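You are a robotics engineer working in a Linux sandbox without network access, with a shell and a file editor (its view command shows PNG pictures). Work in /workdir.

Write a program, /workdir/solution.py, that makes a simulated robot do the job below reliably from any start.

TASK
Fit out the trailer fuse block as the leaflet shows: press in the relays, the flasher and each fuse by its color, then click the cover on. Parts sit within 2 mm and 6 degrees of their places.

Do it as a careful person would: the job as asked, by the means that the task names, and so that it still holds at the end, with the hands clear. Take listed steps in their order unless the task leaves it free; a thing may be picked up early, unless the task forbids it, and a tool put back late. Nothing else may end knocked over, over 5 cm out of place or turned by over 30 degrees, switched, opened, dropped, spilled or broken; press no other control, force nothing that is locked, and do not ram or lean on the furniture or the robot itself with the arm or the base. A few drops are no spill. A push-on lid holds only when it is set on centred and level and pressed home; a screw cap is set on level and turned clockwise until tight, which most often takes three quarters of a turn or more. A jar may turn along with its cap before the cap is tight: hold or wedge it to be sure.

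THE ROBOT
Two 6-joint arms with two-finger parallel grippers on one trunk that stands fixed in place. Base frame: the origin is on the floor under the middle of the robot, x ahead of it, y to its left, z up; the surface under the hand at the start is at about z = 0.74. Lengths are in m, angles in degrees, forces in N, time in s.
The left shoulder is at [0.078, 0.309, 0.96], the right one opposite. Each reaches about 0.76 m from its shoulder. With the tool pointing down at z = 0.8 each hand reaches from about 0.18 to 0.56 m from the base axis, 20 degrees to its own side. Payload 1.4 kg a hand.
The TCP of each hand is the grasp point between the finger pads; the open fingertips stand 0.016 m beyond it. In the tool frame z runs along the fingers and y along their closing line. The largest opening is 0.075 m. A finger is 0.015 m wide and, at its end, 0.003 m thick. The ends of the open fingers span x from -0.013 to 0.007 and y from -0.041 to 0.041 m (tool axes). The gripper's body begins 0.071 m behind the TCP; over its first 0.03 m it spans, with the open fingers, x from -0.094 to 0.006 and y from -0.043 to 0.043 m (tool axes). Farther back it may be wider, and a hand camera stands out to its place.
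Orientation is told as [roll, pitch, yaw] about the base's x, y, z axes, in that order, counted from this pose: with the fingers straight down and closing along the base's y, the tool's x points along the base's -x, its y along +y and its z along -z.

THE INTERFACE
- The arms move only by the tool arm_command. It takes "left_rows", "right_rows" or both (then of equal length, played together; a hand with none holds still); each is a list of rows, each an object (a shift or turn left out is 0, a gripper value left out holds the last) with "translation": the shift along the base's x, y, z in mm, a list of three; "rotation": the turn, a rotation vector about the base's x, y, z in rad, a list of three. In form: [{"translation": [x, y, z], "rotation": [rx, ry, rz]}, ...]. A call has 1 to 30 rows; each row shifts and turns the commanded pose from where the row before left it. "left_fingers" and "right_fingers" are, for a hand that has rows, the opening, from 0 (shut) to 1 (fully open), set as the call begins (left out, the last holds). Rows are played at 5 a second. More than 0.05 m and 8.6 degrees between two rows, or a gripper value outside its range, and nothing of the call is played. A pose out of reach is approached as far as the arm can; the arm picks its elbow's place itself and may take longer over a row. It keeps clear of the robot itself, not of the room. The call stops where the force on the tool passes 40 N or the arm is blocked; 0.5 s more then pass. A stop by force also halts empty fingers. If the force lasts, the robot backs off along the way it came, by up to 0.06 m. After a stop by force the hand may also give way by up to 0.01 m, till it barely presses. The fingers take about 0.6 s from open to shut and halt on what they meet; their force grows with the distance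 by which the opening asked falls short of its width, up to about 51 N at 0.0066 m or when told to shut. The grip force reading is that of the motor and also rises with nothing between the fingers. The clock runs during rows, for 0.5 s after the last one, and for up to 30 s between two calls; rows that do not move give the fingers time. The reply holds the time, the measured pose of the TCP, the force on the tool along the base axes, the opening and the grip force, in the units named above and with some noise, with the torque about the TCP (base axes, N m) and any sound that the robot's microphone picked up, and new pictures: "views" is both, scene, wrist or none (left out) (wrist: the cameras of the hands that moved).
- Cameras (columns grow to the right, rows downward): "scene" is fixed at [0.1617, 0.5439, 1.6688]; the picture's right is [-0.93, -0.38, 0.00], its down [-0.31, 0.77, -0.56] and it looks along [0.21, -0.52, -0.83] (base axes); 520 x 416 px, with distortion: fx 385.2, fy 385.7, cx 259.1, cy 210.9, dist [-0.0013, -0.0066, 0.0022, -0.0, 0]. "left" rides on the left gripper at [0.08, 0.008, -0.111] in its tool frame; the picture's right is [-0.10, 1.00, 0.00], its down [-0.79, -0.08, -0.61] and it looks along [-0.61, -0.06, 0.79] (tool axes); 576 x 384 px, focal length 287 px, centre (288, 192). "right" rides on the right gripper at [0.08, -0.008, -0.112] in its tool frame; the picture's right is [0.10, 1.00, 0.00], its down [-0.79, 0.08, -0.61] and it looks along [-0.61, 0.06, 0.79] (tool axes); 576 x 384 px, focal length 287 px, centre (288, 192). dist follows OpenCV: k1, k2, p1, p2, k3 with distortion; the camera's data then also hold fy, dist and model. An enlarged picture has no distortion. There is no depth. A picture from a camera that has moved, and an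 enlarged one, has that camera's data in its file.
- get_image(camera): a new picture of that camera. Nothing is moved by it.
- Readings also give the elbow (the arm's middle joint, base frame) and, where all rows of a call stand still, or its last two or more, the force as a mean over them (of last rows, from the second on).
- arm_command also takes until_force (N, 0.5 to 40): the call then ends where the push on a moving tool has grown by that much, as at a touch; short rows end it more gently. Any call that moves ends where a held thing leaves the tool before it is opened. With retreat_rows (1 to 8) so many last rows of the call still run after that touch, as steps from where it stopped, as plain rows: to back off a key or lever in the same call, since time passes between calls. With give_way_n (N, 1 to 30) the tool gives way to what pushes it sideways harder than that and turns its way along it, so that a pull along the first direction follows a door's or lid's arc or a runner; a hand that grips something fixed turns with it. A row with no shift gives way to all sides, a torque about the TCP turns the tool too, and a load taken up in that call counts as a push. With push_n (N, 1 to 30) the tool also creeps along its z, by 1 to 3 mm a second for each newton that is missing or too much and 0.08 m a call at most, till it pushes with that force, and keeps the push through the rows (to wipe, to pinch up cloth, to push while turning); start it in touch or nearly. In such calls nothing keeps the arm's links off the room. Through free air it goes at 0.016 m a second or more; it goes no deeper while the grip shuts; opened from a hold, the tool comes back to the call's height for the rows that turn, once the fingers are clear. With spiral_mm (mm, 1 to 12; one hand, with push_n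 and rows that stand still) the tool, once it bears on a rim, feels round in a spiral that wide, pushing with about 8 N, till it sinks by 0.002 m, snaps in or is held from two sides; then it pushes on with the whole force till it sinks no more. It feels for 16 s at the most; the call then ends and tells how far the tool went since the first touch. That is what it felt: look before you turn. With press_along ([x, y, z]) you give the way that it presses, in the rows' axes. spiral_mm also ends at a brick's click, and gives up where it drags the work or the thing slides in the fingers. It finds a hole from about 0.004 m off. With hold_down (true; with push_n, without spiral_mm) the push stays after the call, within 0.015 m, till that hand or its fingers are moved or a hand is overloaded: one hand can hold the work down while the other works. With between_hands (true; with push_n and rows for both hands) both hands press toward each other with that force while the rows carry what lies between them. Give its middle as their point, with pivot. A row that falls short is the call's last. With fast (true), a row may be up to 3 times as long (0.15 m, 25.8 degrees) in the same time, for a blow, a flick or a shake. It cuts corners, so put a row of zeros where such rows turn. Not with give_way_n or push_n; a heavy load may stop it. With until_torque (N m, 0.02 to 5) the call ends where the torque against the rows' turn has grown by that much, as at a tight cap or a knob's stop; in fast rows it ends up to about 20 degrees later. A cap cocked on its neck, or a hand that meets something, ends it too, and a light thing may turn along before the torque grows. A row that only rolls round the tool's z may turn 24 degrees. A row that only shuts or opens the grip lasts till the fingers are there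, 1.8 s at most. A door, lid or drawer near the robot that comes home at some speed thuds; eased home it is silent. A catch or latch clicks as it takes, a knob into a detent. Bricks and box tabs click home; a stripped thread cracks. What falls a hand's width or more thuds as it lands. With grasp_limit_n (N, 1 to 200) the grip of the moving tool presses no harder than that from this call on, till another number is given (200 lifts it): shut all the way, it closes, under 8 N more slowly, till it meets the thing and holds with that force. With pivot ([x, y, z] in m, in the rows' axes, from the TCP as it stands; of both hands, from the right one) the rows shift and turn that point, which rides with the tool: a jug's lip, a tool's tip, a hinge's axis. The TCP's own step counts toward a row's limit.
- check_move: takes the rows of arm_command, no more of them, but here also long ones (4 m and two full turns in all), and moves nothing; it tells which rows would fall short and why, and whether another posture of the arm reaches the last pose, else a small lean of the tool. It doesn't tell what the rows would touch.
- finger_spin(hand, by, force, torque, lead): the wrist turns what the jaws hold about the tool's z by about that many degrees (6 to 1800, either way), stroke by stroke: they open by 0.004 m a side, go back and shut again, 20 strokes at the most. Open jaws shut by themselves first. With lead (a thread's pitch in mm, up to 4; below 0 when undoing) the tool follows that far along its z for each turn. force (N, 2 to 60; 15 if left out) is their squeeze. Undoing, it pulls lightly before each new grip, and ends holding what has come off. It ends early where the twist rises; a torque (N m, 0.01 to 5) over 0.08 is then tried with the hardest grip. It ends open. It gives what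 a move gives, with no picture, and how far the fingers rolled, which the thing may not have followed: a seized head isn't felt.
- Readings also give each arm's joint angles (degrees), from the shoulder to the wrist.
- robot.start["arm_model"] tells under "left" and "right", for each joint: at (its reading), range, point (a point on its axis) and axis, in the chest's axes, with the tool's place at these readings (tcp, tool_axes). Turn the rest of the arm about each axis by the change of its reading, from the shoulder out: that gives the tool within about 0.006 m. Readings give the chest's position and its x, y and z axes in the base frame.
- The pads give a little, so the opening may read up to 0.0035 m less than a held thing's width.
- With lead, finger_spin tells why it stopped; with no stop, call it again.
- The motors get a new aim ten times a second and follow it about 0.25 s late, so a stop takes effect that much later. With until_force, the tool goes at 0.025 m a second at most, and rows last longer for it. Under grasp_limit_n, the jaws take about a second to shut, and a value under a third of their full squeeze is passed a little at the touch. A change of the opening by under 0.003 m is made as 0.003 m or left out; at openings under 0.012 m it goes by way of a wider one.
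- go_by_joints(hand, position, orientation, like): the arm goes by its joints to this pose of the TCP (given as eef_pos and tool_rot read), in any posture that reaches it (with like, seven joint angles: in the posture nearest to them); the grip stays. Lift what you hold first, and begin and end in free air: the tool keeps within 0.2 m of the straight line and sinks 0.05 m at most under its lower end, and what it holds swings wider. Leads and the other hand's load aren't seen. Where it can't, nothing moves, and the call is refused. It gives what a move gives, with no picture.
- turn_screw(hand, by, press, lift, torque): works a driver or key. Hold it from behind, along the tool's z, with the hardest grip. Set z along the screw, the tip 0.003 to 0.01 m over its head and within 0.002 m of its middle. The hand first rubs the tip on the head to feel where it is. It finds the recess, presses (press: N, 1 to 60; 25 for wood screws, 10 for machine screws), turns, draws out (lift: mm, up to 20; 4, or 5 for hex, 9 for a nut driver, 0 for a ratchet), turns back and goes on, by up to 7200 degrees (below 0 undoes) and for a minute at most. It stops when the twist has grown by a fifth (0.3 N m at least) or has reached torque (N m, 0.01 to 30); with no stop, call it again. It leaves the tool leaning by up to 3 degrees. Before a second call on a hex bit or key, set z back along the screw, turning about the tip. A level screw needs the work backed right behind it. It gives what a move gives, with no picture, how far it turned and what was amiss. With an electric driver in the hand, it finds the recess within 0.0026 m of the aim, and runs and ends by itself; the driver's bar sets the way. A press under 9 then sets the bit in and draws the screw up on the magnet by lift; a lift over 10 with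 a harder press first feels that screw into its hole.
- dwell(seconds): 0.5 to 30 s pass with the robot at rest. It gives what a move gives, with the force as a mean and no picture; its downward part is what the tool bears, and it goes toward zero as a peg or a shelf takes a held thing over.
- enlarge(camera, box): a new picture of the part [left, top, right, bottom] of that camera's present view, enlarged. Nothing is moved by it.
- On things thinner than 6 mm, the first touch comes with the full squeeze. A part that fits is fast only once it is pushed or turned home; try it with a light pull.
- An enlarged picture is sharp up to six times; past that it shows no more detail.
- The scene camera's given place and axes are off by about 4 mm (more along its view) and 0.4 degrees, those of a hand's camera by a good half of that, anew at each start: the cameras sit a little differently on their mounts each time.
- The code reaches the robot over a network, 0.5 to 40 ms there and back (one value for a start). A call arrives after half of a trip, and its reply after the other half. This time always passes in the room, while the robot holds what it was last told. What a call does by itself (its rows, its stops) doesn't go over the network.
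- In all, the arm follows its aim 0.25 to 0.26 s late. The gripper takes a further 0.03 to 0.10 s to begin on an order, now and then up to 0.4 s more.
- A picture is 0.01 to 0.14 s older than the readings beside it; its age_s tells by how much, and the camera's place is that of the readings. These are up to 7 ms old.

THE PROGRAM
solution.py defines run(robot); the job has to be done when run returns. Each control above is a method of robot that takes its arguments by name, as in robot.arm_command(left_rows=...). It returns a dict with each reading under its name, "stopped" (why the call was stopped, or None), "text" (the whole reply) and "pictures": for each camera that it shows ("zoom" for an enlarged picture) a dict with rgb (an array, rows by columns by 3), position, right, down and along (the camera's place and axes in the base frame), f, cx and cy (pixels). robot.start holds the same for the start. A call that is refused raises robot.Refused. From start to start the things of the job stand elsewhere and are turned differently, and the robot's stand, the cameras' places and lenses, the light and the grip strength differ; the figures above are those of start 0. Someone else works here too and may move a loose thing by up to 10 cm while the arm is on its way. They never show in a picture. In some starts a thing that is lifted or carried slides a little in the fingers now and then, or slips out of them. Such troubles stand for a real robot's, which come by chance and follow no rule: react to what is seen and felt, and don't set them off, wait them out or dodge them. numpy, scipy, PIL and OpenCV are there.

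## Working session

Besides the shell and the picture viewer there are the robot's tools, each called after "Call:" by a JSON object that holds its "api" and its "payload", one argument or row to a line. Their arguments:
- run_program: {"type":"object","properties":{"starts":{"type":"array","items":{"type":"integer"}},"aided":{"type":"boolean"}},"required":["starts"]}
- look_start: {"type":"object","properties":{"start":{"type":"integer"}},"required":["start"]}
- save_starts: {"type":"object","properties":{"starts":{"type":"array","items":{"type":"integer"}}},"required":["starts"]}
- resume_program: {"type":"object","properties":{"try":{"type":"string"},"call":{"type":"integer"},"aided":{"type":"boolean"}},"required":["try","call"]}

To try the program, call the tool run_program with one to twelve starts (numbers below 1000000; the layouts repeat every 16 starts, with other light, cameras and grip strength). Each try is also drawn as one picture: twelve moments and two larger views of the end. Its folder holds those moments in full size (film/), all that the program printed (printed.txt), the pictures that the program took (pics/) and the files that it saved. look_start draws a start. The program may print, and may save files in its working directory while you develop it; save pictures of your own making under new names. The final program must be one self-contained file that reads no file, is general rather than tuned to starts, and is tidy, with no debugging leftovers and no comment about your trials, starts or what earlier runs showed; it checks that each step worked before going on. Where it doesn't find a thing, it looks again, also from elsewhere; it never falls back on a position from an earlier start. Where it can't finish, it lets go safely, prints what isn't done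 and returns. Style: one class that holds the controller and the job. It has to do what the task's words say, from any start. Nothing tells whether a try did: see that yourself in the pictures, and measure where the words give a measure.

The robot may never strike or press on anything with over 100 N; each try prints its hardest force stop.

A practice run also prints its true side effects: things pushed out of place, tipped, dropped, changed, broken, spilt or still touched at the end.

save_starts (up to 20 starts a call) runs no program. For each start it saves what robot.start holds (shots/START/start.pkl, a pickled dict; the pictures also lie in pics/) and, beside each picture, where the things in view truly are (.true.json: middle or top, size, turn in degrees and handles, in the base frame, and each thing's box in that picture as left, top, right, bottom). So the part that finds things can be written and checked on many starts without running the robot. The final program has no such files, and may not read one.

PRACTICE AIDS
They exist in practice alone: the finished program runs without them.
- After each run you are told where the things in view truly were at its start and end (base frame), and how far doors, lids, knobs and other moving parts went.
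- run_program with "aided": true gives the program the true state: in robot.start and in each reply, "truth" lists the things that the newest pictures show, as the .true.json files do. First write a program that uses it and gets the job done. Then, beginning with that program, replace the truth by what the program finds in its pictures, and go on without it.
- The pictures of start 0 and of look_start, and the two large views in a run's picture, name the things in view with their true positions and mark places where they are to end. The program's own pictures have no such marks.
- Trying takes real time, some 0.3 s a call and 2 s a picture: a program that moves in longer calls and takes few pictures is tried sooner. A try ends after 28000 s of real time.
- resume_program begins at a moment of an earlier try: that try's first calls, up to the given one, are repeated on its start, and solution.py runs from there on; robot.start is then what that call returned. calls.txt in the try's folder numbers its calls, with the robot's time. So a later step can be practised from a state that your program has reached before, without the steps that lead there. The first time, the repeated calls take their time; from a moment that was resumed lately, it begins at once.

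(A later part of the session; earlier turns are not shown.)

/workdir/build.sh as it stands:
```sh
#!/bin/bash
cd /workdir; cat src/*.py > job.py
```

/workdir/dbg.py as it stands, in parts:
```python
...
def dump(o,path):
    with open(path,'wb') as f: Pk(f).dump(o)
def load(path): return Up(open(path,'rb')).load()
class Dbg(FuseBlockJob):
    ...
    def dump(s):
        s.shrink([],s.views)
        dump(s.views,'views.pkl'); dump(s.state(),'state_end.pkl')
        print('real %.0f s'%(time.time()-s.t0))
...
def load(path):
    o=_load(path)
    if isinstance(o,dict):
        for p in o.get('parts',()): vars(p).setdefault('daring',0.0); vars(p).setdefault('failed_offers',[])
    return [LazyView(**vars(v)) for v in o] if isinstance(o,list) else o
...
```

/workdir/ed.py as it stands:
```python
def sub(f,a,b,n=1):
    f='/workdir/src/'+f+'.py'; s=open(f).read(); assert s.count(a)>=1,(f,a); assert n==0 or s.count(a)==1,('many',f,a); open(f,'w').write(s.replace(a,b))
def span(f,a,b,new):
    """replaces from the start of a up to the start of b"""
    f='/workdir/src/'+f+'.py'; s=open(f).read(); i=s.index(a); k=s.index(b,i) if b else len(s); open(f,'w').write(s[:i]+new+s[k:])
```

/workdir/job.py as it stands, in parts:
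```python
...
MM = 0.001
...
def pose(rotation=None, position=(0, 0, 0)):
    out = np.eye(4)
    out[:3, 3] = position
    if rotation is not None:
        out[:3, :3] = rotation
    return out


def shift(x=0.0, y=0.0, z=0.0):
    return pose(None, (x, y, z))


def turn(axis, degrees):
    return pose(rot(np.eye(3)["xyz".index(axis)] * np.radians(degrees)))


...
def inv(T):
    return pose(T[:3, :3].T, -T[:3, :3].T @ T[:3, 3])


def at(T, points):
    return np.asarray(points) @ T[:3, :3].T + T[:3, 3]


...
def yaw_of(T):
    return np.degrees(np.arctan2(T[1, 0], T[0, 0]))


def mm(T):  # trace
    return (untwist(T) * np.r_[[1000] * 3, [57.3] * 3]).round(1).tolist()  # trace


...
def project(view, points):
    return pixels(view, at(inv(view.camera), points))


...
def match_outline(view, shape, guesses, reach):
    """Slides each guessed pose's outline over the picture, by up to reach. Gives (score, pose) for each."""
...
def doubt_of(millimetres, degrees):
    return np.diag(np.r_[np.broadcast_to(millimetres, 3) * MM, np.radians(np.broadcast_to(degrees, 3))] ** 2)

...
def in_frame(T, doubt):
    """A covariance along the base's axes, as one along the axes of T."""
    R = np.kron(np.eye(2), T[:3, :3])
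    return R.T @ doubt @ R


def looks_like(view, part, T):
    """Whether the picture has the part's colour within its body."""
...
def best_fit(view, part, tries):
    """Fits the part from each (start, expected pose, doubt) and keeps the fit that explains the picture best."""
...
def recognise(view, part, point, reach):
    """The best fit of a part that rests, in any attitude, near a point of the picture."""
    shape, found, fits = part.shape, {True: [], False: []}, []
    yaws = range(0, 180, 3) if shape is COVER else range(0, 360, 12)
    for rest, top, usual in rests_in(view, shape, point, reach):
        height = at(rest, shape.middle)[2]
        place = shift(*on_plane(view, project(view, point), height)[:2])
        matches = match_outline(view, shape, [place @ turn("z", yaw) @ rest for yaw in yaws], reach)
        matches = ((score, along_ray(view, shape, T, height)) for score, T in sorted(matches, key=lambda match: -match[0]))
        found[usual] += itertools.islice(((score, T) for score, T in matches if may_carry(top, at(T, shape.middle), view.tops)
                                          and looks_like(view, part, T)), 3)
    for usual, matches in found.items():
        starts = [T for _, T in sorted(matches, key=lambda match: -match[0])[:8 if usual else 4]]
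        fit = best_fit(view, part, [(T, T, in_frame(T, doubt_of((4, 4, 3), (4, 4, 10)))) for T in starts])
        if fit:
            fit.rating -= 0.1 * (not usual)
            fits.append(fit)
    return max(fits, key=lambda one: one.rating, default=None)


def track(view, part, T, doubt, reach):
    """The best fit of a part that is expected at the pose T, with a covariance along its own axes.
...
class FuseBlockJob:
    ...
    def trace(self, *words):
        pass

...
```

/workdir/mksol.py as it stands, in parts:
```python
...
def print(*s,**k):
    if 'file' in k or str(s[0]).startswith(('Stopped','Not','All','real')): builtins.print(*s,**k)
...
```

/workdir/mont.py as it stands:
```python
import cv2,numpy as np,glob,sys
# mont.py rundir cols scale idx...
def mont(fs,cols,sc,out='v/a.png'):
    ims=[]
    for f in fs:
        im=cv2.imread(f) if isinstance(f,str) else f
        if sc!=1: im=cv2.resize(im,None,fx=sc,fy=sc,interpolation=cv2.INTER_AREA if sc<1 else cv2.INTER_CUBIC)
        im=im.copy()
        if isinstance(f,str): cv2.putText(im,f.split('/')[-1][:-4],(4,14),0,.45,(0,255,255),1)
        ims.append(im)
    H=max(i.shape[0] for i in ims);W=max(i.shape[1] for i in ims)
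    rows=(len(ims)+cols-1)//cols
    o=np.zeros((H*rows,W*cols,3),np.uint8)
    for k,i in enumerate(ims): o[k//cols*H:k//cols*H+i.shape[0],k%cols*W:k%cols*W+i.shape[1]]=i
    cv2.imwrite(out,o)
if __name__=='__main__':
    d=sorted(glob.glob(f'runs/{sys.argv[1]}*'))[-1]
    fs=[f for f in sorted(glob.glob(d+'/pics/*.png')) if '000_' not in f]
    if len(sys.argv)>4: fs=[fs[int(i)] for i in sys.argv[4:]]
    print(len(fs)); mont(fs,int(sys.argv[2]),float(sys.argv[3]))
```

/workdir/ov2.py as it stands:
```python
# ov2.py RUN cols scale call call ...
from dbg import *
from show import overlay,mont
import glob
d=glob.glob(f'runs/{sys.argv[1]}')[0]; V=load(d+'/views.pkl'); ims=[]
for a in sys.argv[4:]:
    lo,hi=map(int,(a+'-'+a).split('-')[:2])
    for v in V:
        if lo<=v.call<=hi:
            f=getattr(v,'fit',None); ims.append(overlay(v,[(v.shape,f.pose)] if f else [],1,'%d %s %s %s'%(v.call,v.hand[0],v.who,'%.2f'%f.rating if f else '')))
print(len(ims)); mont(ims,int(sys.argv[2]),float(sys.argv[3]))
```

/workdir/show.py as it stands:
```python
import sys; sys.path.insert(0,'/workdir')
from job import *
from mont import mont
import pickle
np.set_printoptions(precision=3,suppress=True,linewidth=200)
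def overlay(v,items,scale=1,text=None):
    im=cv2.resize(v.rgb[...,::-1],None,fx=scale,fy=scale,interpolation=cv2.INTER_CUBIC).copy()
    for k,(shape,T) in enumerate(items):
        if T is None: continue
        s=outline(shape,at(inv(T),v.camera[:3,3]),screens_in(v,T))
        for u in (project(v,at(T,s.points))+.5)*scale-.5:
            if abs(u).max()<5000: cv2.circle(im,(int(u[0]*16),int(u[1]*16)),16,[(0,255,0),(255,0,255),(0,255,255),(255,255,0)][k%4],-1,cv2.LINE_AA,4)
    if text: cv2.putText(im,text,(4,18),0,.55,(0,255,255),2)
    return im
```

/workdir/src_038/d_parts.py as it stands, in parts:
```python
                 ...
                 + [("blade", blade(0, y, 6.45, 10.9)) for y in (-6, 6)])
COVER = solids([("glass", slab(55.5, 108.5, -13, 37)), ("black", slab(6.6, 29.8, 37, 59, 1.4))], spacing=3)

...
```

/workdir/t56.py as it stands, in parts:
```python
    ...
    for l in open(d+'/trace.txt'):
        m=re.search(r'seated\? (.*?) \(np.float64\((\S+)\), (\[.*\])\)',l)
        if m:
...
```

```bash
cd /workdir; rm -rf runs/04*/pics; python3 sm.py 043 | grep "\[\|<\|start" | cut -c1-700; grep -v nudge runs/043_start135/trace.txt | sed 's/np.float64//g' | cut -c1-190 | sed -n 1,75p
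```

```text
043_start133
   purp #614 155s: P0r gr1 [#523 it is wedged fast] P0r gr0 [#543 it is wedged fast] P0r gr1 [#571 it is wedged fast] P0r gr1 E *snap
043_start134
   gree #449 92s: P3l gl1 M1 [#399 the right hand couldn'] M2 gr1 E *snap
   oran #730 85s: P4l gl2 M1 [#679 the right hand couldn'] M2 gr2 E *snap
043_start135
    Pinfl [#101 no grasp reaches it] I Pinfl [#110 no grasp reaches it] I Pinfl [#119 no grasp reaches it] I Pinfl [#128 no grasp reaches it] I Pinfl [#137 no grasp reaches it] I Pinfl [#146 no grasp reaches it] I Pinfl [#155 no grasp reaches it] I Pinfl [#164 no grasp reaches it] I Pinfl [#173 no grasp reaches it] I Pinfl [#182 no grasp reaches it] I Pinfl [#191 no grasp reaches it] I Pinfl [#200 no
043_start136
   flas #324 128s: P5l i [#222 it isn't where it was ] I P3l gl1 M1 gr1 e(3,1,0) E *snap
#5 t5.1 travel right [ 0.449 -0.134  0.886] ways 1 rows 9 spare 0.028 0.022 True
#8 t8.5 calibrated [ 0.494  -0.1293  0.7769 -0.1006] rms 0.13 [0.13 0.   0.   0.21 0.21 0.21] (array([-0.,  0.,  0.,  0.,  0., -0.]), array([-0.,  0.,  0.,  0., -0.,  0.])) (array([ 0. ,  0.
#8 t8.5 travel right [ 0.484 -0.163  0.882] ways 1 rows 6 spare 0.009 0.022 True
#11 t11.9 calibrated [ 0.4958 -0.1293  0.7769 -0.0956] rms 0.54 [0.14 0.   0.   0.14 0.11 0.12] (array([ 0.,  0.,  0.,  0., -0.,  0.]), array([-0., -0.,  0.,  0.,  0.,  0.])) (array([ 0. , -
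#11 t11.9 travel right [ 0.437 -0.128  0.878] ways 1 rows 11 spare 0.015 0.022 True
#14 t16.1 calibrated [ 0.4954 -0.1299  0.7768 -0.0335] rms 0.76 [0.06 0.   0.   0.07 0.06 0.07] (array([ 0.,  0., -0., -0.,  0.,  0.]), array([ 0., -0., -0.,  0., -0., -0.])) (array([ 0. , -
#14 t16.1 travel right [ 0.461 -0.106  0.885] ways 1 rows 7 spare 0.028 0.022 True
#17 t20.2 calibrated [ 0.4953 -0.13    0.7768  0.0827] rms 0.70 [0.1  0.   0.   0.09 0.07 0.09] (array([ 0., -0., -0., -0., -0.,  0.]), array([-0.,  0.,  0.,  0., -0.,  0.])) (array([-0. , -
#17 t20.2 travel right [ 0.457 -0.171  0.879] ways 1 rows 6 spare 0.028 0.022 True
#20 t24.2 calibrated [ 0.4954 -0.1301  0.7768  0.1213] rms 0.66 [0.14 0.   0.   0.1  0.08 0.1 ] (array([-0.,  0., -0.,  0., -0., -0.]), array([-0., -0.,  0.,  0., -0.,  0.])) (array([-0. , -
#20 t24.2 travel right [ 0.444 -0.141  0.882] ways 1 rows 11 spare 0.028 0.022 True
#23 t29.6 calibrated [ 0.4955 -0.1308  0.7769 -0.0781] rms 0.70 [0.15 0.   0.   0.09 0.08 0.1 ] (array([ 0., -0.,  0.,  0.,  0.,  0.]), array([ 0.,  0.,  0., -0., -0., -0.])) (array([ 0. , -
#23 t29.6 calibrated [ 0.4954 -0.1308  0.7769 -0.072 ] rms 0.70 [0.15 0.   0.   0.09 0.08 0.1 ] (array([ 0.,  0., -0., -0.,  0., -0.]), array([ 0., -0.,  0., -0., -0.,  0.])) (array([ 0. , -
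#23 t29.6 travel left [ 0.437 -0.115  0.879] ways 1 rows 13 spare 0.028 0.022 True
#23 t29.6 travel right [ 0.24 -0.46  0.96] ways 1 rows 12 spare 0.018 0.022 True
#27 t40.0 calibrated [ 0.4956 -0.1319  0.7768 -0.0817] rms 0.65 [0.15 0.   0.   0.09 0.08 0.1 ] (array([ 0. , -0.1, -0.1, -0.2,  0.2, -0.9]), array([-0.2,  1. ,  2.5,  0. ,  0.7, -1.8])) (ar
#27 t40.0 travel left [ 0.472 -0.076  0.873] ways 1 rows 4 spare 0.028 0.022 True
#30 t44.0 calibrated [ 0.4953 -0.1319  0.7768 -0.0644] rms 0.64 [0.16 0.   0.   0.09 0.07 0.1 ] (array([-0. , -0.3, -0. ,  0.2,  0. , -0.8]), array([ 0.1,  1.1,  3. , -0.7,  0.3, -2.2])) (ar
#30 t44.0 travel left [ 0.388 -0.077  0.892] ways 1 rows 10 spare 0.028 0.022 True
#33 t49.6 calibrated [ 0.495  -0.132   0.7768 -0.2537] rms 0.65 [0.14 0.   0.   0.08 0.07 0.08] (array([-0.2, -0.7, -0.2,  0.8,  0.1, -1.2]), array([ 0.4,  0.9,  2.3, -1.2, -0. , -2.8])) (ar
#33 t49.6 travel left [ 0.429 -0.122  0.874] ways 1 rows 7 spare 0.028 0.022 True
#36 t54.7 calibrated [ 0.4951 -0.1316  0.7768 -0.292 ] rms 0.65 [0.14 0.   0.   0.08 0.07 0.09] (array([-0.2, -0.8, -0. ,  0.7,  0.1, -1.2]), array([ 0.3,  0.4,  1.9, -0.4,  0.3, -3.2])) (ar
#36 t54.7 travel left [ 0.468 -0.088  0.878] ways 1 rows 4 spare 0.028 0.022 True
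#39 t59.2 calibrated [ 0.4955 -0.1317  0.7768 -0.2132] rms 0.72 [0.15 0.   0.   0.09 0.07 0.09] (array([-0.1, -0.9,  0. ,  0.7,  0.3, -1.1]), array([-0.1,  0.6,  2.1, -0.1,  0.4, -1.9])) (ar
#39 t59.2 travel left [ 0.453 -0.094  0.878] ways 1 rows 13 spare 0.028 0.022 True
#42 t65.5 calibrated [ 0.4959 -0.1316  0.7768 -0.1726] rms 0.75 [0.15 0.   0.   0.09 0.08 0.09] (array([-0. , -1. ,  0.1,  0.8,  0.4, -1.1]), array([-0.4,  0.6,  1.9,  0.8,  0.9, -1.5])) (ar
#42 t65.5 calibrated [ 0.4958 -0.1316  0.7768 -0.1746] rms 0.74 [0.15 0.   0.   0.09 0.08 0.09] (array([-0. , -1. ,  0.1,  0.8,  0.4, -1.1]), array([-0.4,  0.6,  1.8,  0.8,  0.9, -1.6])) (ar
#42 t65.5 CHECKPOINT cal
#42 t65.5 travel right [ 0.3  -0.4   0.99] ways 1 rows 6 spare 0.019 0.022 True
#44 t72.3 travel right [ 0.4  -0.2   0.99] ways 1 rows 6 spare 0.028 0.022 True
#44 t72.3 travel left [0.24 0.46 0.96] ways 1 rows 21 spare 0.018 0.022 True
#47 t79.7 travel left [0.35 0.1  0.99] ways 1 rows 11 spare 0.020 0.022 True
#49 t83.1 travel left [0.35 0.1  0.99] ways 1 rows 11 spare 0.028 0.022 True
#51 t86.7 travel right [ 0.4  -0.4   0.99] ways 1 rows 5 spare 0.028 0.022 True
#53 t88.9 travel left [0.4  0.2  0.99] ways 1 rows 11 spare 0.028 0.022 True
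#55 t92.5 travel right [ 0.3  -0.4   0.93] ways 1 rows 4 spare 0.028 0.022 True
#57 t94.6 travel left [0.4  0.2  0.99] ways 1 rows 14 spare 0.028 0.022 True
#59 t98.8 travel right [ 0.5  -0.3   0.93] ways 1 rows 6 spare 0.028 0.022 True
#61 t101.2 bench [[-136.0, 242.0, -28.0, 0.0, 0.0, 0.0], [-16.0, 266.0, -28.0, 0.0, 0.0, 0.0]] 116.29747 [136.0, 240.0, -37.0, 0.0, 0.0, -16.0]
#61 t101.2 travel right [ 0.32  -0.463  0.972] ways 1 rows 7 spare 0.028 0.022 True
#63 t109.5 identify cover right [ 0.401 -0.459  0.758] ((0.22), [450.0, -473.6, 747.5, -0.1, 2.4, 46.5])
#63 t109.5 travel left [0.353 0.035 0.973] ways 1 rows 11 spare 0.028 0.022 True
#65 t113.7 identify cover left [0.424 0.071 0.758] ((0.19), [397.2, 107.9, 744.5, 1.1, -2.5, -0.2])
#65 t113.7 travel left [0.463 0.45  0.973] ways 1 rows 12 spare 0.028 0.022 True
#67 t117.8 identify cover left [0.529 0.406 0.758] ((0.03), [577.4, 452.5, 761.0, -2.8, 5.4, 87.5])
#67 t117.8 travel right [ 0.421 -0.142  0.972] ways 1 rows 10 spare 0.028 0.022 True
#69 t121.5 identify cover right [ 0.5   -0.16   0.758] ((0.49), [484.0, -138.3, 750.4, 0.5, -0.7, 0.1])
#69 t121.5 travel right [ 0.301 -0.02   0.852] ways 1 rows 6 spare 0.028 0.022 True
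#72 t124.0 identify red fuse right [ 0.29  -0.025  0.758] ((0.79), [288.6, -38.5, 746.0, 23.0, 115.5, 120.1])
#72 t124.0 travel left [0.389 0.314 0.852] ways 1 rows 6 spare 0.028 0.022 True
#75 t127.7 identify green fuse left [0.375 0.319 0.758] ((0.76), [375.9, 307.3, 742.9, 17.7, 119.6, 123.4])
#75 t127.7 travel right [0.273 0.13  0.852] ways 1 rows 5 spare 0.028 0.022 True
#78 t130.9 identify yellow fuse right [0.259 0.131 0.758] ((0.71), [268.6, 132.6, 747.0, 70.7, -63.2, -66.0])
#78 t130.9 travel right [0.299 0.08  0.852] ways 1 rows 2 spare 0.028 0.022 True
#81 t133.5 identify purple fuse right [0.288 0.071 0.758] ((0.77), [279.2, 71.0, 747.2, 62.1, 77.8, 81.9])
#81 t133.5 travel right [0.388 0.06  0.851] ways 1 rows 3 spare 0.028 0.022 True
#84 t135.9 identify blue fuse right [0.4   0.057 0.758] ((0.57), [414.5, 57.8, 744.2, 59.7, -67.0, -72.5])
#84 t135.9 travel left [0.303 0.187 0.852] ways 1 rows 4 spare 0.028 0.022 True
#84 t135.9 travel right [ 0.24 -0.46  0.96] ways 3 rows 20 spare 0.018 0.022 True
#88 t144.6 identify orange fuse left [0.291 0.187 0.758] ((0.61), [301.1, 183.4, 741.3, 40.6, -99.1, -101.0])
#88 t144.6 travel left [0.447 0.156 0.852] ways 1 rows 5 spare 0.028 0.022 True
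#91 t148.1 identify left relay left [0.447 0.159 0.758] ((0.65), [442.9, 151.1, 751.7, -85.0, -34.2, 34.0])
#91 t148.1 travel right [ 0.448 -0.446  0.852] ways 1 rows 7 spare 0.028 0.022 True
#94 t153.7 identify right relay right [ 0.439 -0.447  0.758] ((0.14), [418.9, -445.6, 748.1, -5.7, 6.8, 45.1])
#95 t153.7 identify right relay right [ 0.439 -0.447  0.758] ((0.14), [419.4, -445.1, 746.2, -5.3, 6.1, 45.0])
#95 t153.7 travel left [0.543 0.311 0.852] ways 1 rows 9 spare 0.028 0.022 True
#98 t160.3 identify right relay left [0.531 0.306 0.758] ((0.77), [518.4, 289.4, 750.4, -84.7, 35.7, -34.5])
#98 t160.3 travel left [0.459 0.264 0.852] ways 1 rows 9 spare 0.028 0.022 True
#101 t165.6 identify flasher left [0.447 0.265 0.758] ((0.7), [451.3, 262.2, 753.7, 51.5, -91.1, -86.5])
#101 t165.6 CHECKPOINT bench
#101 t165.6 plan left relay inf left 168 [270. -55.   0.  10.   0.] 0.037
#101 t165.6 SETBACK left relay no grasp reaches it
#101 t165.6 travel left [0.4  0.2  0.99] ways 1 rows 7 spare 0.028 0.022 True
#103 t173.4 travel left [0.35 0.2  0.99] ways 1 rows 11 spare 0.028 0.022 True
#105 t177.0 travel left [0.4  0.2  0.93] ways 1 rows 4 spare 0.028 0.022 True
```

```bash
cd /workdir; export OMP_NUM_THREADS=1; python3 ov2.py runs/043_start135 2 1 63 69 94 95 2>&1 | tail -3; grep -h "identify cover" runs/03[5-8]*/trace.txt runs/04[23]*/trace.txt | sed 's/np.float64//g' | awk '{print $1,$5,$6,$7,$8,$9,$10,$11,$12,$13,$14,$15,$16,$17}' | cut -c1-110
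```

```text
    d=glob.glob(f'runs/{sys.argv[1]}')[0]; V=load(d+'/views.pkl'); ims=[]
      ~~~~~~~~~~~~~~~~~~~~~~~~~~~~~~~~^^^
IndexError: list index out of range
#67 right [ 0.512 -0.587 0.758] ((0.67), [517.2, -557.8, 754.5, 0.7, 1.3, 160.3]) 
#65 right [ 0.434 -0.385 0.758] ((0.83), [434.1, -387.8, 751.4, -0.2, 0.4, 99.5]) 
#64 right [ 0.477 -0.349 0.758] ((0.53), [472.4, -342.9, 750.3, -0.7, 0.2, 43.9]) 
#64 right [ 0.437 -0.429 0.758] ((0.6), [430.2, -429.9, 751.8, 2.6, 0.9, 173.3]) 
#64 right [ 0.371 -0.533 0.758] ((0.6), [361.8, -535.1, 751.0, -0.5, 0.2, 13.5]) 
#64 right [ 0.4 -0.354 0.758] ((0.28), [386.6, -422.9, 746.0, -2.1, -2.4, 158.6]) 
#66 left [0.481 0.138 0.758] ((0.17), [486.9, 156.0, 756.1, 5.8, -7.5, 4.8])  
#68 right [ 0.274 -0.104 0.758] ((0.13), [294.8, -81.0, 756.3, -4.3, 3.6, 178.6]) 
#818 right [ 0.352 -0.374 0.758] ((0.61), [390.1, -411.6, 749.7, -0.4, -0.2, 157.8]) 
#65 right [ 0.379 -0.406 0.758] ((0.88), [364.8, -414.0, 751.8, -0.9, 0.7, 87.4]) 
#67 right [ 0.51 -0.592 0.758] ((0.64), [516.1, -556.8, 754.9, 1.4, 1.3, 160.1]) 
#63 right [ 0.419 -0.438 0.758] ((0.47), [434.7, -456.0, 744.4, -1.0, 0.7, 45.6]) 
#63 right [ 0.413 -0.456 0.758] ((0.51), [418.8, -452.7, 750.8, -0.4, 1.6, 127.6]) 
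#69 right [ 0.558 -0.536 0.758] ((0.53), [542.1, -543.1, 751.7, 0.0, 0.9, 132.7]) 
#65 right [ 0.435 -0.573 0.758] ((0.8), [426.1, -577.8, 752.0, -0.4, 1.2, 107.4]) 
#65 right [ 0.455 -0.477 0.758] ((0.38), [465.1, -487.0, 746.3, -1.3, 0.6, 38.7]) 
#66 right [ 0.474 -0.42 0.758] ((0.77), [436.2, -416.7, 750.9, 0.3, 0.5, 81.8]) 
#61 right [ 0.325 -0.438 0.758] ((0.48), [313.8, -489.4, 752.1, -0.8, 0.9, 167.4]) 
#67 right [ 0.541 -0.511 0.758] ((0.76), [545.8, -518.9, 751.1, -0.1, 0.3, 64.5]) 
#65 right [ 0.432 -0.393 0.758] ((0.84), [434.6, -387.4, 751.1, -0.1, 0.4, 99.4]) 
#748 right [ 0.438 -0.395 0.758] ((0.88), [437.0, -387.0, 751.5, -0.2, 0.4, 99.4]) 
#64 right [ 0.473 -0.339 0.758] ((0.53), [472.7, -343.0, 750.3, -0.5, 0.2, 44.2]) 
#65 right [ 0.368 -0.537 0.758] ((0.63), [361.6, -534.4, 751.6, -0.4, 0.4, 13.4]) 
#62 right [ 0.394 -0.412 0.758] ((0.57), [388.3, -411.2, 749.5, -0.2, 1.5, 157.2]) 
#65 right [ 0.462 -0.456 0.758] ((0.73), [425.0, -448.1, 752.4, 0.7, 0.2, 72.0]) 
#63 right [ 0.381 -0.408 0.758] ((0.88), [362.8, -414.6, 752.1, -0.9, 1.1, 87.5]) 
#63 right [ 0.401 -0.459 0.758] ((0.22), [450.0, -473.6, 747.5, -0.1, 2.4, 46.5]) 
#65 left [0.424 0.071 0.758] ((0.19), [397.2, 107.9, 744.5, 1.1, -2.5, -0.2])  
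#67 left [0.529 0.406 0.758] ((0.03), [577.4, 452.5, 761.0, -2.8, 5.4, 87.5])  
#69 right [ 0.5 -0.16 0.758] ((0.49), [484.0, -138.3, 750.4, 0.5, -0.7, 0.1]) 
#66 right [ 0.416 -0.458 0.758] ((0.52), [418.7, -453.9, 752.3, -0.5, 1.7, 127.6]) 
```

View /workdir/v/a.png

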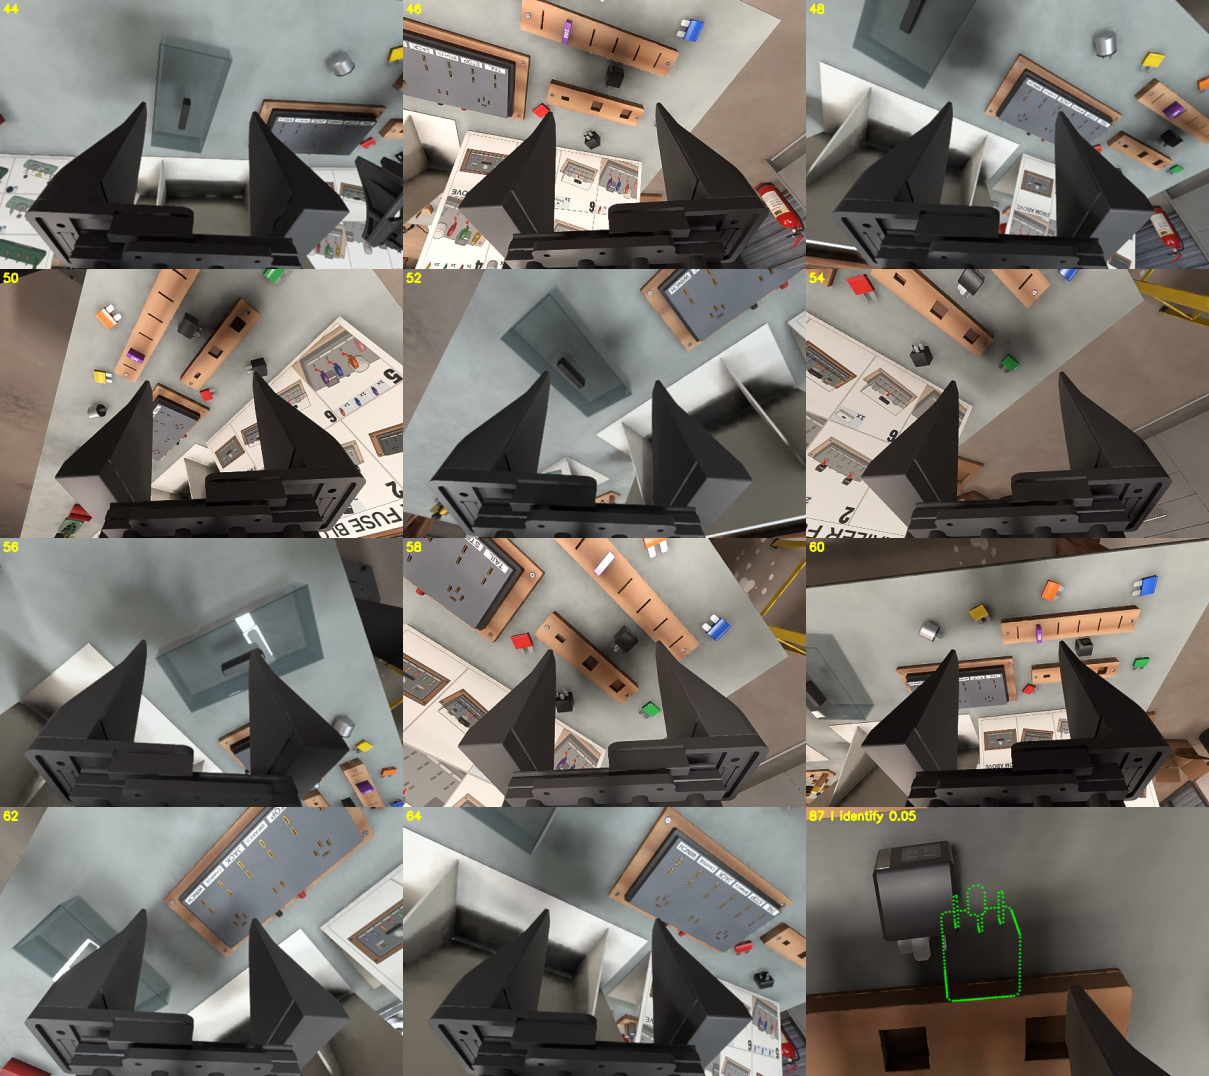

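```bash
cd /workdir; export OMP_NUM_THREADS=1; python3 ov2.py 043_start135 2 1 63 69 2>&1 | tail -3; cat ov2.py show.py | head -50; sed -n 1,46p src/d_parts.py; sed -n 57,94p src/d_parts.py
```

```text
2
# ov2.py RUN cols scale call call ...
from dbg import *
from show import overlay,mont
import glob
d=glob.glob(f'runs/{sys.argv[1]}')[0]; V=load(d+'/views.pkl'); ims=[]
for a in sys.argv[4:]:
    lo,hi=map(int,(a+'-'+a).split('-')[:2])
    for v in V:
        if lo<=v.call<=hi:
            f=getattr(v,'fit',None); ims.append(overlay(v,[(v.shape,f.pose)] if f else [],1,'%d %s %s %s'%(v.call,v.hand[0],v.who,'%.2f'%f.rating if f else '')))
print(len(ims)); mont(ims,int(sys.argv[2]),float(sys.argv[3]))
import sys; sys.path.insert(0,'/workdir')
from job import *
from mont import mont
import pickle
np.set_printoptions(precision=3,suppress=True,linewidth=200)
def overlay(v,items,scale=1,text=None):
    im=cv2.resize(v.rgb[...,::-1],None,fx=scale,fy=scale,interpolation=cv2.INTER_CUBIC).copy()
    for k,(shape,T) in enumerate(items):
        if T is None: continue
        s=outline(shape,at(inv(T),v.camera[:3,3]),screens_in(v,T))
        for u in (project(v,at(T,s.points))+.5)*scale-.5:
            if abs(u).max()<5000: cv2.circle(im,(int(u[0]*16),int(u[1]*16)),16,[(0,255,0),(255,0,255),(0,255,255),(255,255,0)][k%4],-1,cv2.LINE_AA,4)
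    if text: cv2.putText(im,text,(4,18),0,.55,(0,255,255),2)
    return im

# ---------------------------------------------------------------- the parts
# A part's frame is the block's when it is seated, with its origin in the middle of the body's underside.

def slab(half_x, half_y, low, high, bevel=0.0, x=0.0):
    """The corners, in mm, of a box with bevelled edges."""
    half = np.array([half_x, half_y, (high - low) / 2])
    return [(x, 0, (high + low) / 2) + signs * (half - bevel * cut)
            for signs in itertools.product((-1, 1), repeat=3) for cut in 1 - np.eye(3)]


def drum(*levels):
    return [(r * np.cos(a), r * np.sin(a), z) for r, z in levels for a in np.arange(32) * np.pi / 16]


def blade(x, y, width, length, crosswise=False):
    corners = [(s * (width / 2 - cut), t * 0.5, z) for cut, z in ((0, 0), (0, 1.8 - length), (1.45, -length))
               for s in (-1, 1) for t in (-1, 1)]
    return [(x + (b if crosswise else a), y + (a if crosswise else b), z) for a, b, z in corners]


def planes_of(corners):
    return np.unique(ConvexHull(np.array(corners) * MM).equations.round(6), axis=0)


def solids(pieces, spacing=1.5):
    """A shape of convex pieces (material, corners in mm): their planes, and points along their edges."""
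    rows, planes = [], []
    for index, (_, corners) in enumerate(pieces):
        hull = ConvexHull(np.unique(np.round(corners, 4), axis=0) * MM)
        planes.append(planes_of(corners))
        for face, corner in itertools.product(range(len(hull.simplices)), range(3)):
            other = hull.neighbors[face, corner]
            first, second = hull.equations[[face, other], :3]
            if other > face and first @ second < 0.9995:
                a, b = hull.points[np.delete(hull.simplices[face], corner)]
                count = int(np.linalg.norm(b - a) / (spacing * MM) + 0.3)
                rows += [np.r_[a + (b - a) * (k + 0.5) / count, unit(b - a), first, second, index] for k in range(count)]
    rows, corners = np.array(rows), np.vstack([corners for _, corners in pieces]) * MM
    extreme = (corners @ np.array(list(itertools.product((-1, 0.01, 1), repeat=3))).T).argmax(0)
    return SimpleNamespace(points=rows[:, :3], tangents=rows[:, 3:6], faces=rows[:, 6:12].reshape(-1, 2, 3),
                           piece=rows[:, 12].astype(int), planes=planes, pieces=pieces,
                           material=np.array([material for material, _ in pieces]),
                           corners=corners, hull=corners[np.unique(extreme)], pins=-corners[:, 2].min(),
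                           middle=np.array([0, 0, corners[:, 2].max() / 2]))


def body_of(shape):
    """The planes of a part's largest piece."""
    return shape.planes[int(shape is FLASHER)]


def pierced(planes, points, towards):
    """Whether the rays from the points in the given directions pass through the convex piece."""
    height, rate = points @ planes[:, :3].T + planes[:, 3], towards @ planes[:, :3].T
    meet = -height / np.where(abs(rate) < 1e-9, 1e-9, rate)
    return np.where(rate < 0, meet, 0).max(1) < np.where(rate >= 0, meet, 9).min(1)


def outline(shape, eye, screens=()):
    """The points of the shape's outline that an eye sees, with the edge's direction and its outward normal.

    All is in the shape's frame; screens are the planes of other convex things that may hide it."""
    towards = unit(eye - shape.points)
    facing = (shape.faces * towards[:, None]).sum(2) > 0
    index = np.flatnonzero(facing[:, 0] != facing[:, 1])
    points, tangents, towards, piece = shape.points[index], shape.tangents[index], towards[index], shape.piece[index]
    normals = unit(np.cross(tangents, towards))
    normals *= np.sign((normals * shape.faces[index].sum(1)).sum(1))[:, None]
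    beside, seen = points + normals * 0.3 * MM, np.linalg.norm(np.cross(tangents, towards), axis=1) > 0.3
    for k, planes in enumerate(shape.planes):
        alike = (shape.material[piece] == shape.material[k]) & (piece != k)
        seen &= ~(pierced(planes, points + towards * MM, towards) & (piece != k))
        seen &= ~(pierced(planes, beside + towards * 0.1, -towards) & alike)
    for planes in screens:
        seen &= ~pierced(planes, points + towards * MM, towards)
    return SimpleNamespace(points=points[seen], tangents=tangents[seen], normals=normals[seen], piece=piece[seen],
                           material=shape.material[piece[seen]])


FINGERS = {side: planes_of([(x, side * y, z) for z, front, back, thick in ((16, 5.1, -6.5, 3), (-55, 10, -85, 18))
                            for x in (front, back) for y in (0, thick)]) for side in (-1, 1)}
GRIPPER = planes_of(slab(54, 54, -110, -56, x=-42))
SOCKET = planes_of(slab(40, 40, -20, -0.3))
```

View /workdir/v/a.png

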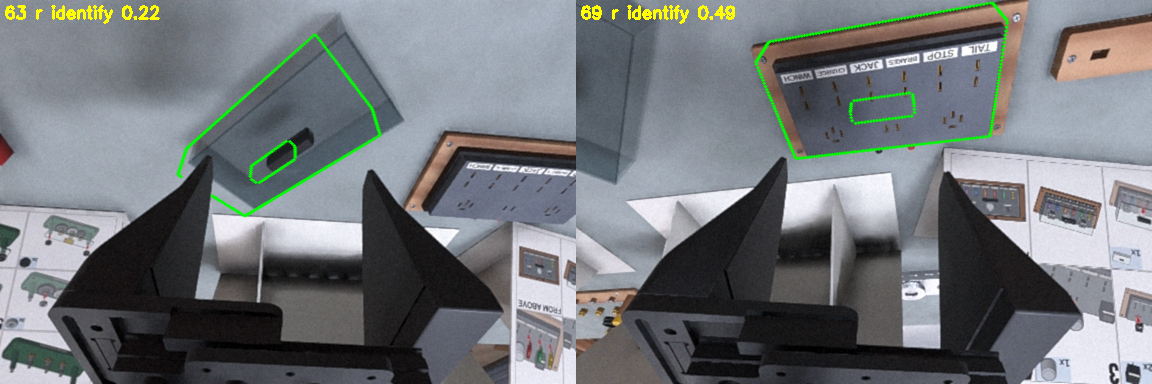

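```bash
cd /workdir; export OMP_NUM_THREADS=1; cat > t58.py <<'E'
# collect cover identify views
from dbg import *
import glob,re
out=[]
for d in sorted(glob.glob('runs/0[234][0-9]_*')):
    if not os.path.exists(d+'/views.pkl') or not os.path.exists(d+'/trace.txt') or int(d[5:8])<23: continue
    P={}
    for l in open(d+'/trace.txt'):
        m=re.match(r'#(\d+) \S+ identify cover \S+ \[(.*?)\]',l)
        if m: P[int(m[1])]=np.array(m[2].split(),float)
    if not P: continue
    try: V=load(d+'/views.pkl')
    except Exception as e: continue
    for v in V:
        if v.call in P and v.who=='identify' and v.truth:
            t=[t for t in v.truth if 'cover' in t['name']]
            v.point=P[v.call]; v.true=t[0] if t else None; v.tag=d[5:]+'#%d'%v.call; v.fit=None; out.append(v)
dump(out,'covers.pkl'); print(len(out))
E
python3 t58.py; cat > t59.py <<'E'
from dbg import *
import job
V=load('covers.pkl'); part=SimpleNamespace(shape=job.COVER,colour=None)
good=[];bad=[];none=[]
for v in V:
    f=recognise(v,part,v.point,0.07)
    near=v.true and np.linalg.norm(np.array(v.true['centre'][:2])-v.point[:2])<0.09
    if not near: none.append(round(float(f.rating),2) if f else 0); continue
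    e=f and np.linalg.norm(f.pose[:2,3]-v.true['centre'][:2])*1000; ey=f and abs((yaw_of(f.pose)+90-v.true['yaw']+90)%180-90)
    if f and e<14 and ey<4: good.append((round(float(f.rating),2),round(e),round(f.pose[2,3]*1000-753)))
    else: bad.append((v.tag,f and round(float(f.rating),2),f and round(e),f and round(ey)))
print('good',len(good),sorted(good)[:14],'median',np.median([g[0] for g in good]),np.mean([g[1] for g in good]),np.std([g[2] for g in good])); print('bad',bad); print('none',sorted(none)[::-1])
E
time python3 t59.py
```

```text
52
good 44 [(0.39, 9, -7), (0.47, 5, -9), (0.49, 3, -1), (0.51, 4, -2), (0.51, 6, -2), (0.52, 3, -1), (0.53, 5, -1), (0.53, 6, -4), (0.53, 6, -3), (0.53, 6, -3), (0.54, 5, -2), (0.55, 6, -1), (0.56, 7, -2), (0.57, 4, -3)] median 0.63 4.818181818181818 2.027063788662258
bad [('036_start116#64', 0.27, 15, 2), ('038_start126#61', 0.24, 19, 2), ('043_start135#63', 0.13, 15, 5)]
none [0.49, 0.19, 0.13, 0.12, 0.03]
real	0m29.015s
user	0m28.112s
sys	0m0.835s
```

```bash
cd /workdir; export OMP_NUM_THREADS=1; cp src/d_parts.py /tmp/d_parts.bak; python3 - <<'E'
from ed import *
sub('d_parts','''for index, (_, corners) in enumerate(pieces):''','''for index, (material, corners) in enumerate(pieces):''')
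sub('d_parts','''count = int(np.linalg.norm(b - a) / (spacing * MM) + 0.3)''','''count = int(np.linalg.norm(b - a) / (spacing * MM * (GL if material == "glass" else 1)) + 0.3)''')
sub('d_parts','''37, 59, 1.4))], spacing=3)''','''37, 59, 1.4))], spacing=SP)''')
sub('d_parts','''def slab(''','''import os
GL,SP,SEE=eval(os.environ.get('CV','1,3,0'))
def slab(''')
sub('d_parts','''index = np.flatnonzero(facing[:, 0] != facing[:, 1])''','''clear = shape.material[shape.piece] == "glass"
    index = np.flatnonzero((facing[:, 0] != facing[:, 1]) | clear & (SEE == 1) | clear & (SEE == 2) & facing[:, 0] | clear & (SEE == 3) & ~facing[:, 0])''')
E
./build.sh; for c in 2,1.5,0 3,1.2,0 5,0.8,0 1,3,1 3,1.2,1 3,1.2,2 ; do (CV=$c python3 t59.py > /tmp/cv_$c.txt 2>&1 &) ; if [ $(pgrep -fc t59.py) -ge 3 ]; then sleep 45; fi; done; while pgrep -f t59.py >/dev/null; do sleep 3; done; for f in /tmp/cv_*.txt; do echo $f; cut -c1-420 $f; done
```

```text
/tmp/cv_1,3,1.txt
good 43 [(0.2, 10, 1), (0.27, 8, -2), (0.34, 7, -2), (0.35, 6, -1), (0.39, 4, -2), (0.4, 3, -1), (0.4, 7, -1), (0.41, 10, 0), (0.42, 2, -1), (0.42, 2, 2), (0.42, 5, -2), (0.42, 8, 0), (0.43, 3, -2), (0.43, 3, 2)] median 0.45 5.023255813953488 1.4766984061755855
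bad [('023_start69#67', 0.28, 16, 0), ('031_start108#62', 0.1, 20, 2), ('036_start116#818', -0.08, 18, 1), ('043_start135#63', 0.03, 20, 1)]
none [0.37, 0.04, -0.02, -0.03, -0.1]
/tmp/cv_2,1.5,0.txt
good 45 [(0.2, 8, -1), (0.39, 2, -6), (0.46, 3, -1), (0.47, 4, -2), (0.48, 3, -1), (0.48, 6, -4), (0.48, 6, -3), (0.48, 6, -2), (0.48, 6, -2), (0.49, 5, -2), (0.49, 6, -3), (0.5, 6, -5), (0.5, 6, -1), (0.51, 4, -4)] median 0.59 4.733333333333333 1.9431424212177044
bad [('038_start126#61', 0.24, 20, 1), ('043_start135#63', 0.1, 15, 4)]
none [0.37, 0.1, 0.09, 0.08, -0.17]
/tmp/cv_3,1.2,0.txt
good 45 [(0.18, 8, -1), (0.39, 2, -7), (0.42, 9, -6), (0.44, 3, -1), (0.44, 6, -4), (0.45, 4, -3), (0.45, 6, -3), (0.45, 6, -2), (0.45, 6, -2), (0.46, 3, -1), (0.47, 5, -2), (0.47, 6, -3), (0.48, 4, -4), (0.48, 6, -5)] median 0.57 4.8 2.090070587738222
bad [('038_start126#61', 0.23, 21, 1), ('043_start135#63', -0.03, 41, 2)]
none [0.3, 0.16, 0.09, 0.07, 0.06]
/tmp/cv_3,1.2,1.txt
good 46 [(0.17, 6, -5), (0.19, 6, -1), (0.3, 6, -1), (0.34, 6, -2), (0.38, 3, -1), (0.38, 6, -1), (0.38, 7, -1), (0.39, 8, -2), (0.4, 3, -2), (0.4, 4, -3), (0.4, 4, 2), (0.4, 5, 1), (0.4, 6, -4), (0.4, 7, -4)] median 0.42 4.956521739130435 1.8842948569028344
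bad [('043_start135#63', 0.07, 26, 0)]
none [0.26, 0.03, -0.01, -0.03, -0.04]
/tmp/cv_3,1.2,2.txt
good 45 [(0.22, 9, -5), (0.32, 8, -10), (0.44, 5, 1), (0.45, 7, -2), (0.47, 2, -4), (0.47, 2, -2), (0.48, 4, 2), (0.49, 2, -2), (0.49, 5, -2), (0.5, 4, -3), (0.5, 5, -3), (0.5, 6, -2), (0.51, 6, -2), (0.51, 7, -4)] median 0.54 4.8 2.166410241236256
bad [('038_start126#61', 0.24, 17, 1), ('043_start135#63', 0.09, 27, 0)]
none [0.37, 0.26, 0.13, 0.07, -0.03]
/tmp/cv_5,0.8,0.txt
good 45 [(0.24, 13, -5), (0.36, 3, -8), (0.41, 6, -4), (0.42, 9, -7), (0.43, 3, -1), (0.43, 4, -3), (0.43, 6, -6), (0.45, 6, -5), (0.45, 14, -14), (0.46, 3, -10), (0.47, 2, -7), (0.47, 4, -8), (0.49, 3, -11), (0.49, 3, -3)] median 0.53 5.355555555555555 4.355782307022797
bad [('031_start108#62', 0.21, 16, 1), ('043_start135#63', 0.02, 37, 1)]
none [0.43, 0.22, 0.11, 0.1, 0.01]
```

```bash
cd /workdir; export OMP_NUM_THREADS=1; cat > t60.py <<'E'
from dbg import *
from show import overlay,mont
import job
V=load('covers.pkl'); part=SimpleNamespace(shape=job.COVER,colour=None); ims=[]
for v in V:
    if v.tag in('043_start135#63','038_start126#61','036_start116#64'):
        T=shift(*v.true['centre'][:2],0.753)@turn('z',v.true['yaw']-90)
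        sc,T2=match_outline(v,job.COVER,[T],0.012)[0]; sb=max(match_outline(v,job.COVER,[T@turn('z',a) for a in range(-6,7,3)],0.07),key=lambda m:m[0])
        f=best_fit(v,part,[(T2,T2,in_frame(T,doubt_of((4,4,3),(4,4,10))))])
        print(v.tag,round(sc,2),round(sb[0],2),mm(inv(T)@sb[1]),f and (round(f.rating,2),mm(inv(T)@f.pose)),looks_like(v,part,T))
        c=project(v,T[:3,3]).astype(int)
        im=overlay(v,[(job.COVER,T2)],2); raw=overlay(v,[],2)
        x0,y0=np.clip(2*c-[280,220],0,[1152-560,768-440])
        ims+=[raw[y0:y0+440,x0:x0+560],im[y0:y0+440,x0:x0+560]]
mont(ims,2,0.9)
E
python3 t60.py
```

```text
036_start116#64 8.91 8.91 [1.6, 0.8, -1.3, 0.0, 0.0, 0.0] (np.float64(0.61), [2.4, 0.8, -2.2, 0.5, 0.4, 0.2]) True
038_start126#61 7.0 7.0 [4.7, -3.1, 2.5, 0.0, 0.0, 0.0] (np.float64(0.49), [4.6, -3.4, -0.8, -0.5, -0.6, 0.4]) True
043_start135#63 9.35 9.35 [-4.0, 0.2, -3.5, 0.0, 0.0, 0.0] (np.float64(0.55), [-1.7, -4.4, -7.5, -0.5, 1.0, -0.5]) True
```

View /workdir/v/a.png

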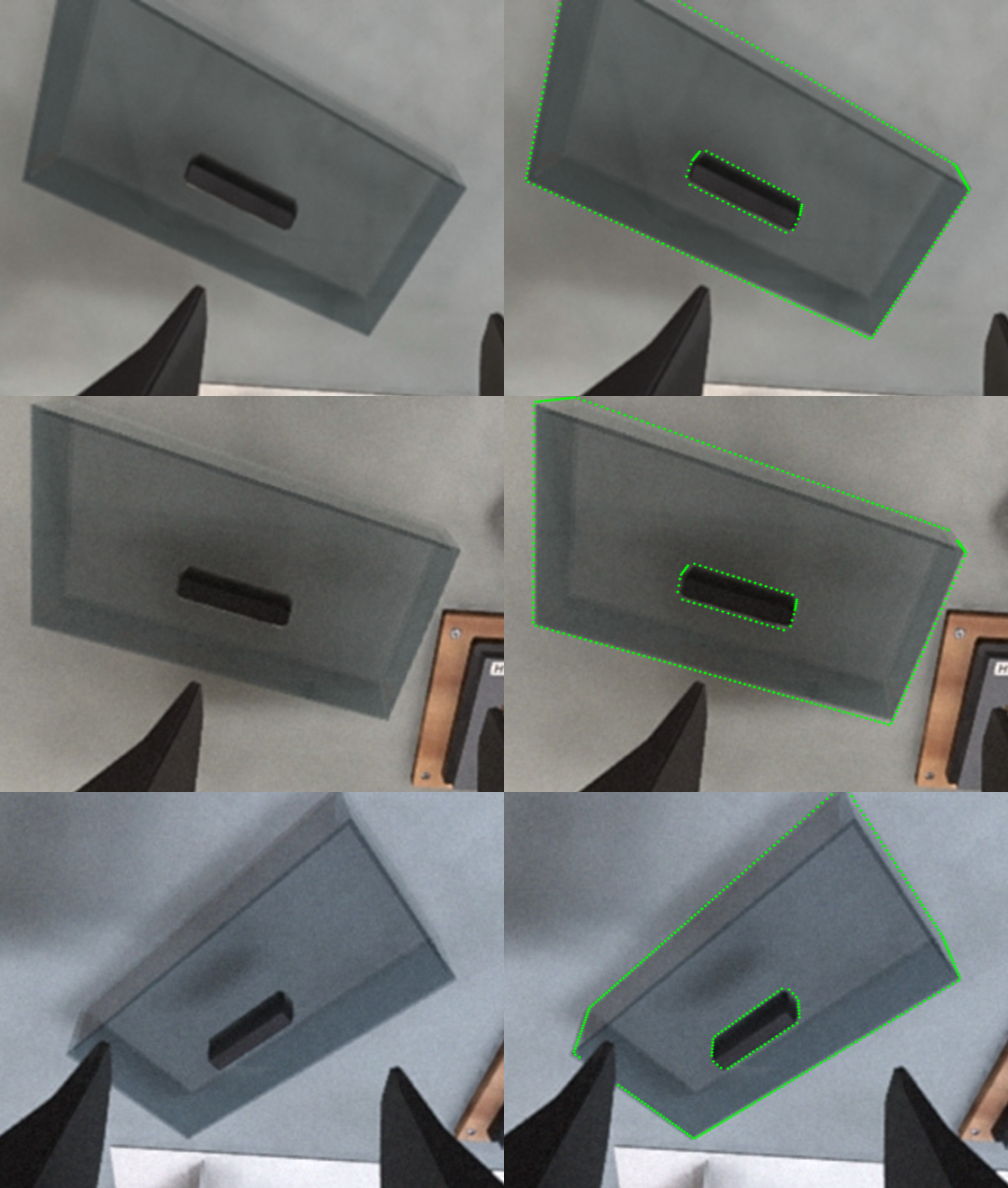

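```bash
cd /workdir; export OMP_NUM_THREADS=1; python3 - <<'E'
from ed import *
sub('f_bench','''            fits.append(fit)
    return max(fits, key=lambda one: one.rating, default=None)
''','''            fits.append(fit)
    best = max(fits, key=lambda one: one.rating, default=None)
    again = best and reach > 0.04 and recognise(view, part, at(best.pose, shape.middle), reach / 2)
    return again if again and again.rating > best.rating else best
''')
sub('f_bench','''"""The best fit of a part that rests, in any attitude, near a point of the picture."""''','''"""The best fit of a part that rests, in any attitude, near a point of the picture.

    An outline changes as it slides far over the picture, so a wide search is repeated from its result."""''')
E
./build.sh; rm /tmp/cv_*; for c in 1,3,0 2,1.5,0 1,3,2 ; do (CV=$c python3 t59.py > /tmp/cv_$c.txt 2>&1 &) ; done; sleep 5; while pgrep -f t59.py >/dev/null; do sleep 3; done; for f in /tmp/cv_*.txt; do echo $f; cut -c1-420 $f; done
```

```text
/tmp/cv_1,3,0.txt
good 47 [(0.49, 6, -1), (0.5, 3, -1), (0.51, 6, -2), (0.52, 5, -8), (0.53, 3, -1), (0.53, 4, -2), (0.53, 6, -4), (0.53, 6, -3), (0.53, 6, -3), (0.53, 6, -2), (0.54, 5, -7), (0.54, 5, -2), (0.54, 5, -1), (0.56, 6, -1)] median 0.63 4.74468085106383 1.8999416254643253
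bad []
none [0.51, 0.23, 0.21, 0.15, 0.14]
/tmp/cv_1,3,2.txt
good 45 [(0.5, 7, -2), (0.53, 6, -2), (0.54, 4, 0), (0.55, 6, -1), (0.57, 2, -1), (0.57, 6, -1), (0.57, 7, -4), (0.58, 2, -2), (0.58, 3, -1), (0.58, 6, -2), (0.58, 7, -1), (0.59, 5, -2), (0.59, 6, -3), (0.6, 2, -2)] median 0.63 4.6 1.3359234102390345
bad [('037_start119#63', 0.27, 33, 0), ('037_start120#63', 0.38, 41, 1)]
none [0.58, 0.32, 0.27, 0.24, 0.06]
/tmp/cv_2,1.5,0.txt
good 47 [(0.45, 6, -1), (0.47, 3, -1), (0.48, 6, -4), (0.48, 6, -3), (0.48, 6, -2), (0.48, 6, -2), (0.49, 3, -1), (0.49, 4, -2), (0.49, 5, -2), (0.49, 6, -3), (0.51, 4, -8), (0.51, 4, -5), (0.51, 5, -2), (0.51, 6, 0)] median 0.59 4.659574468085107 2.0833687940244503
bad []
none [0.38, 0.25, 0.18, 0.13, 0.04]
```

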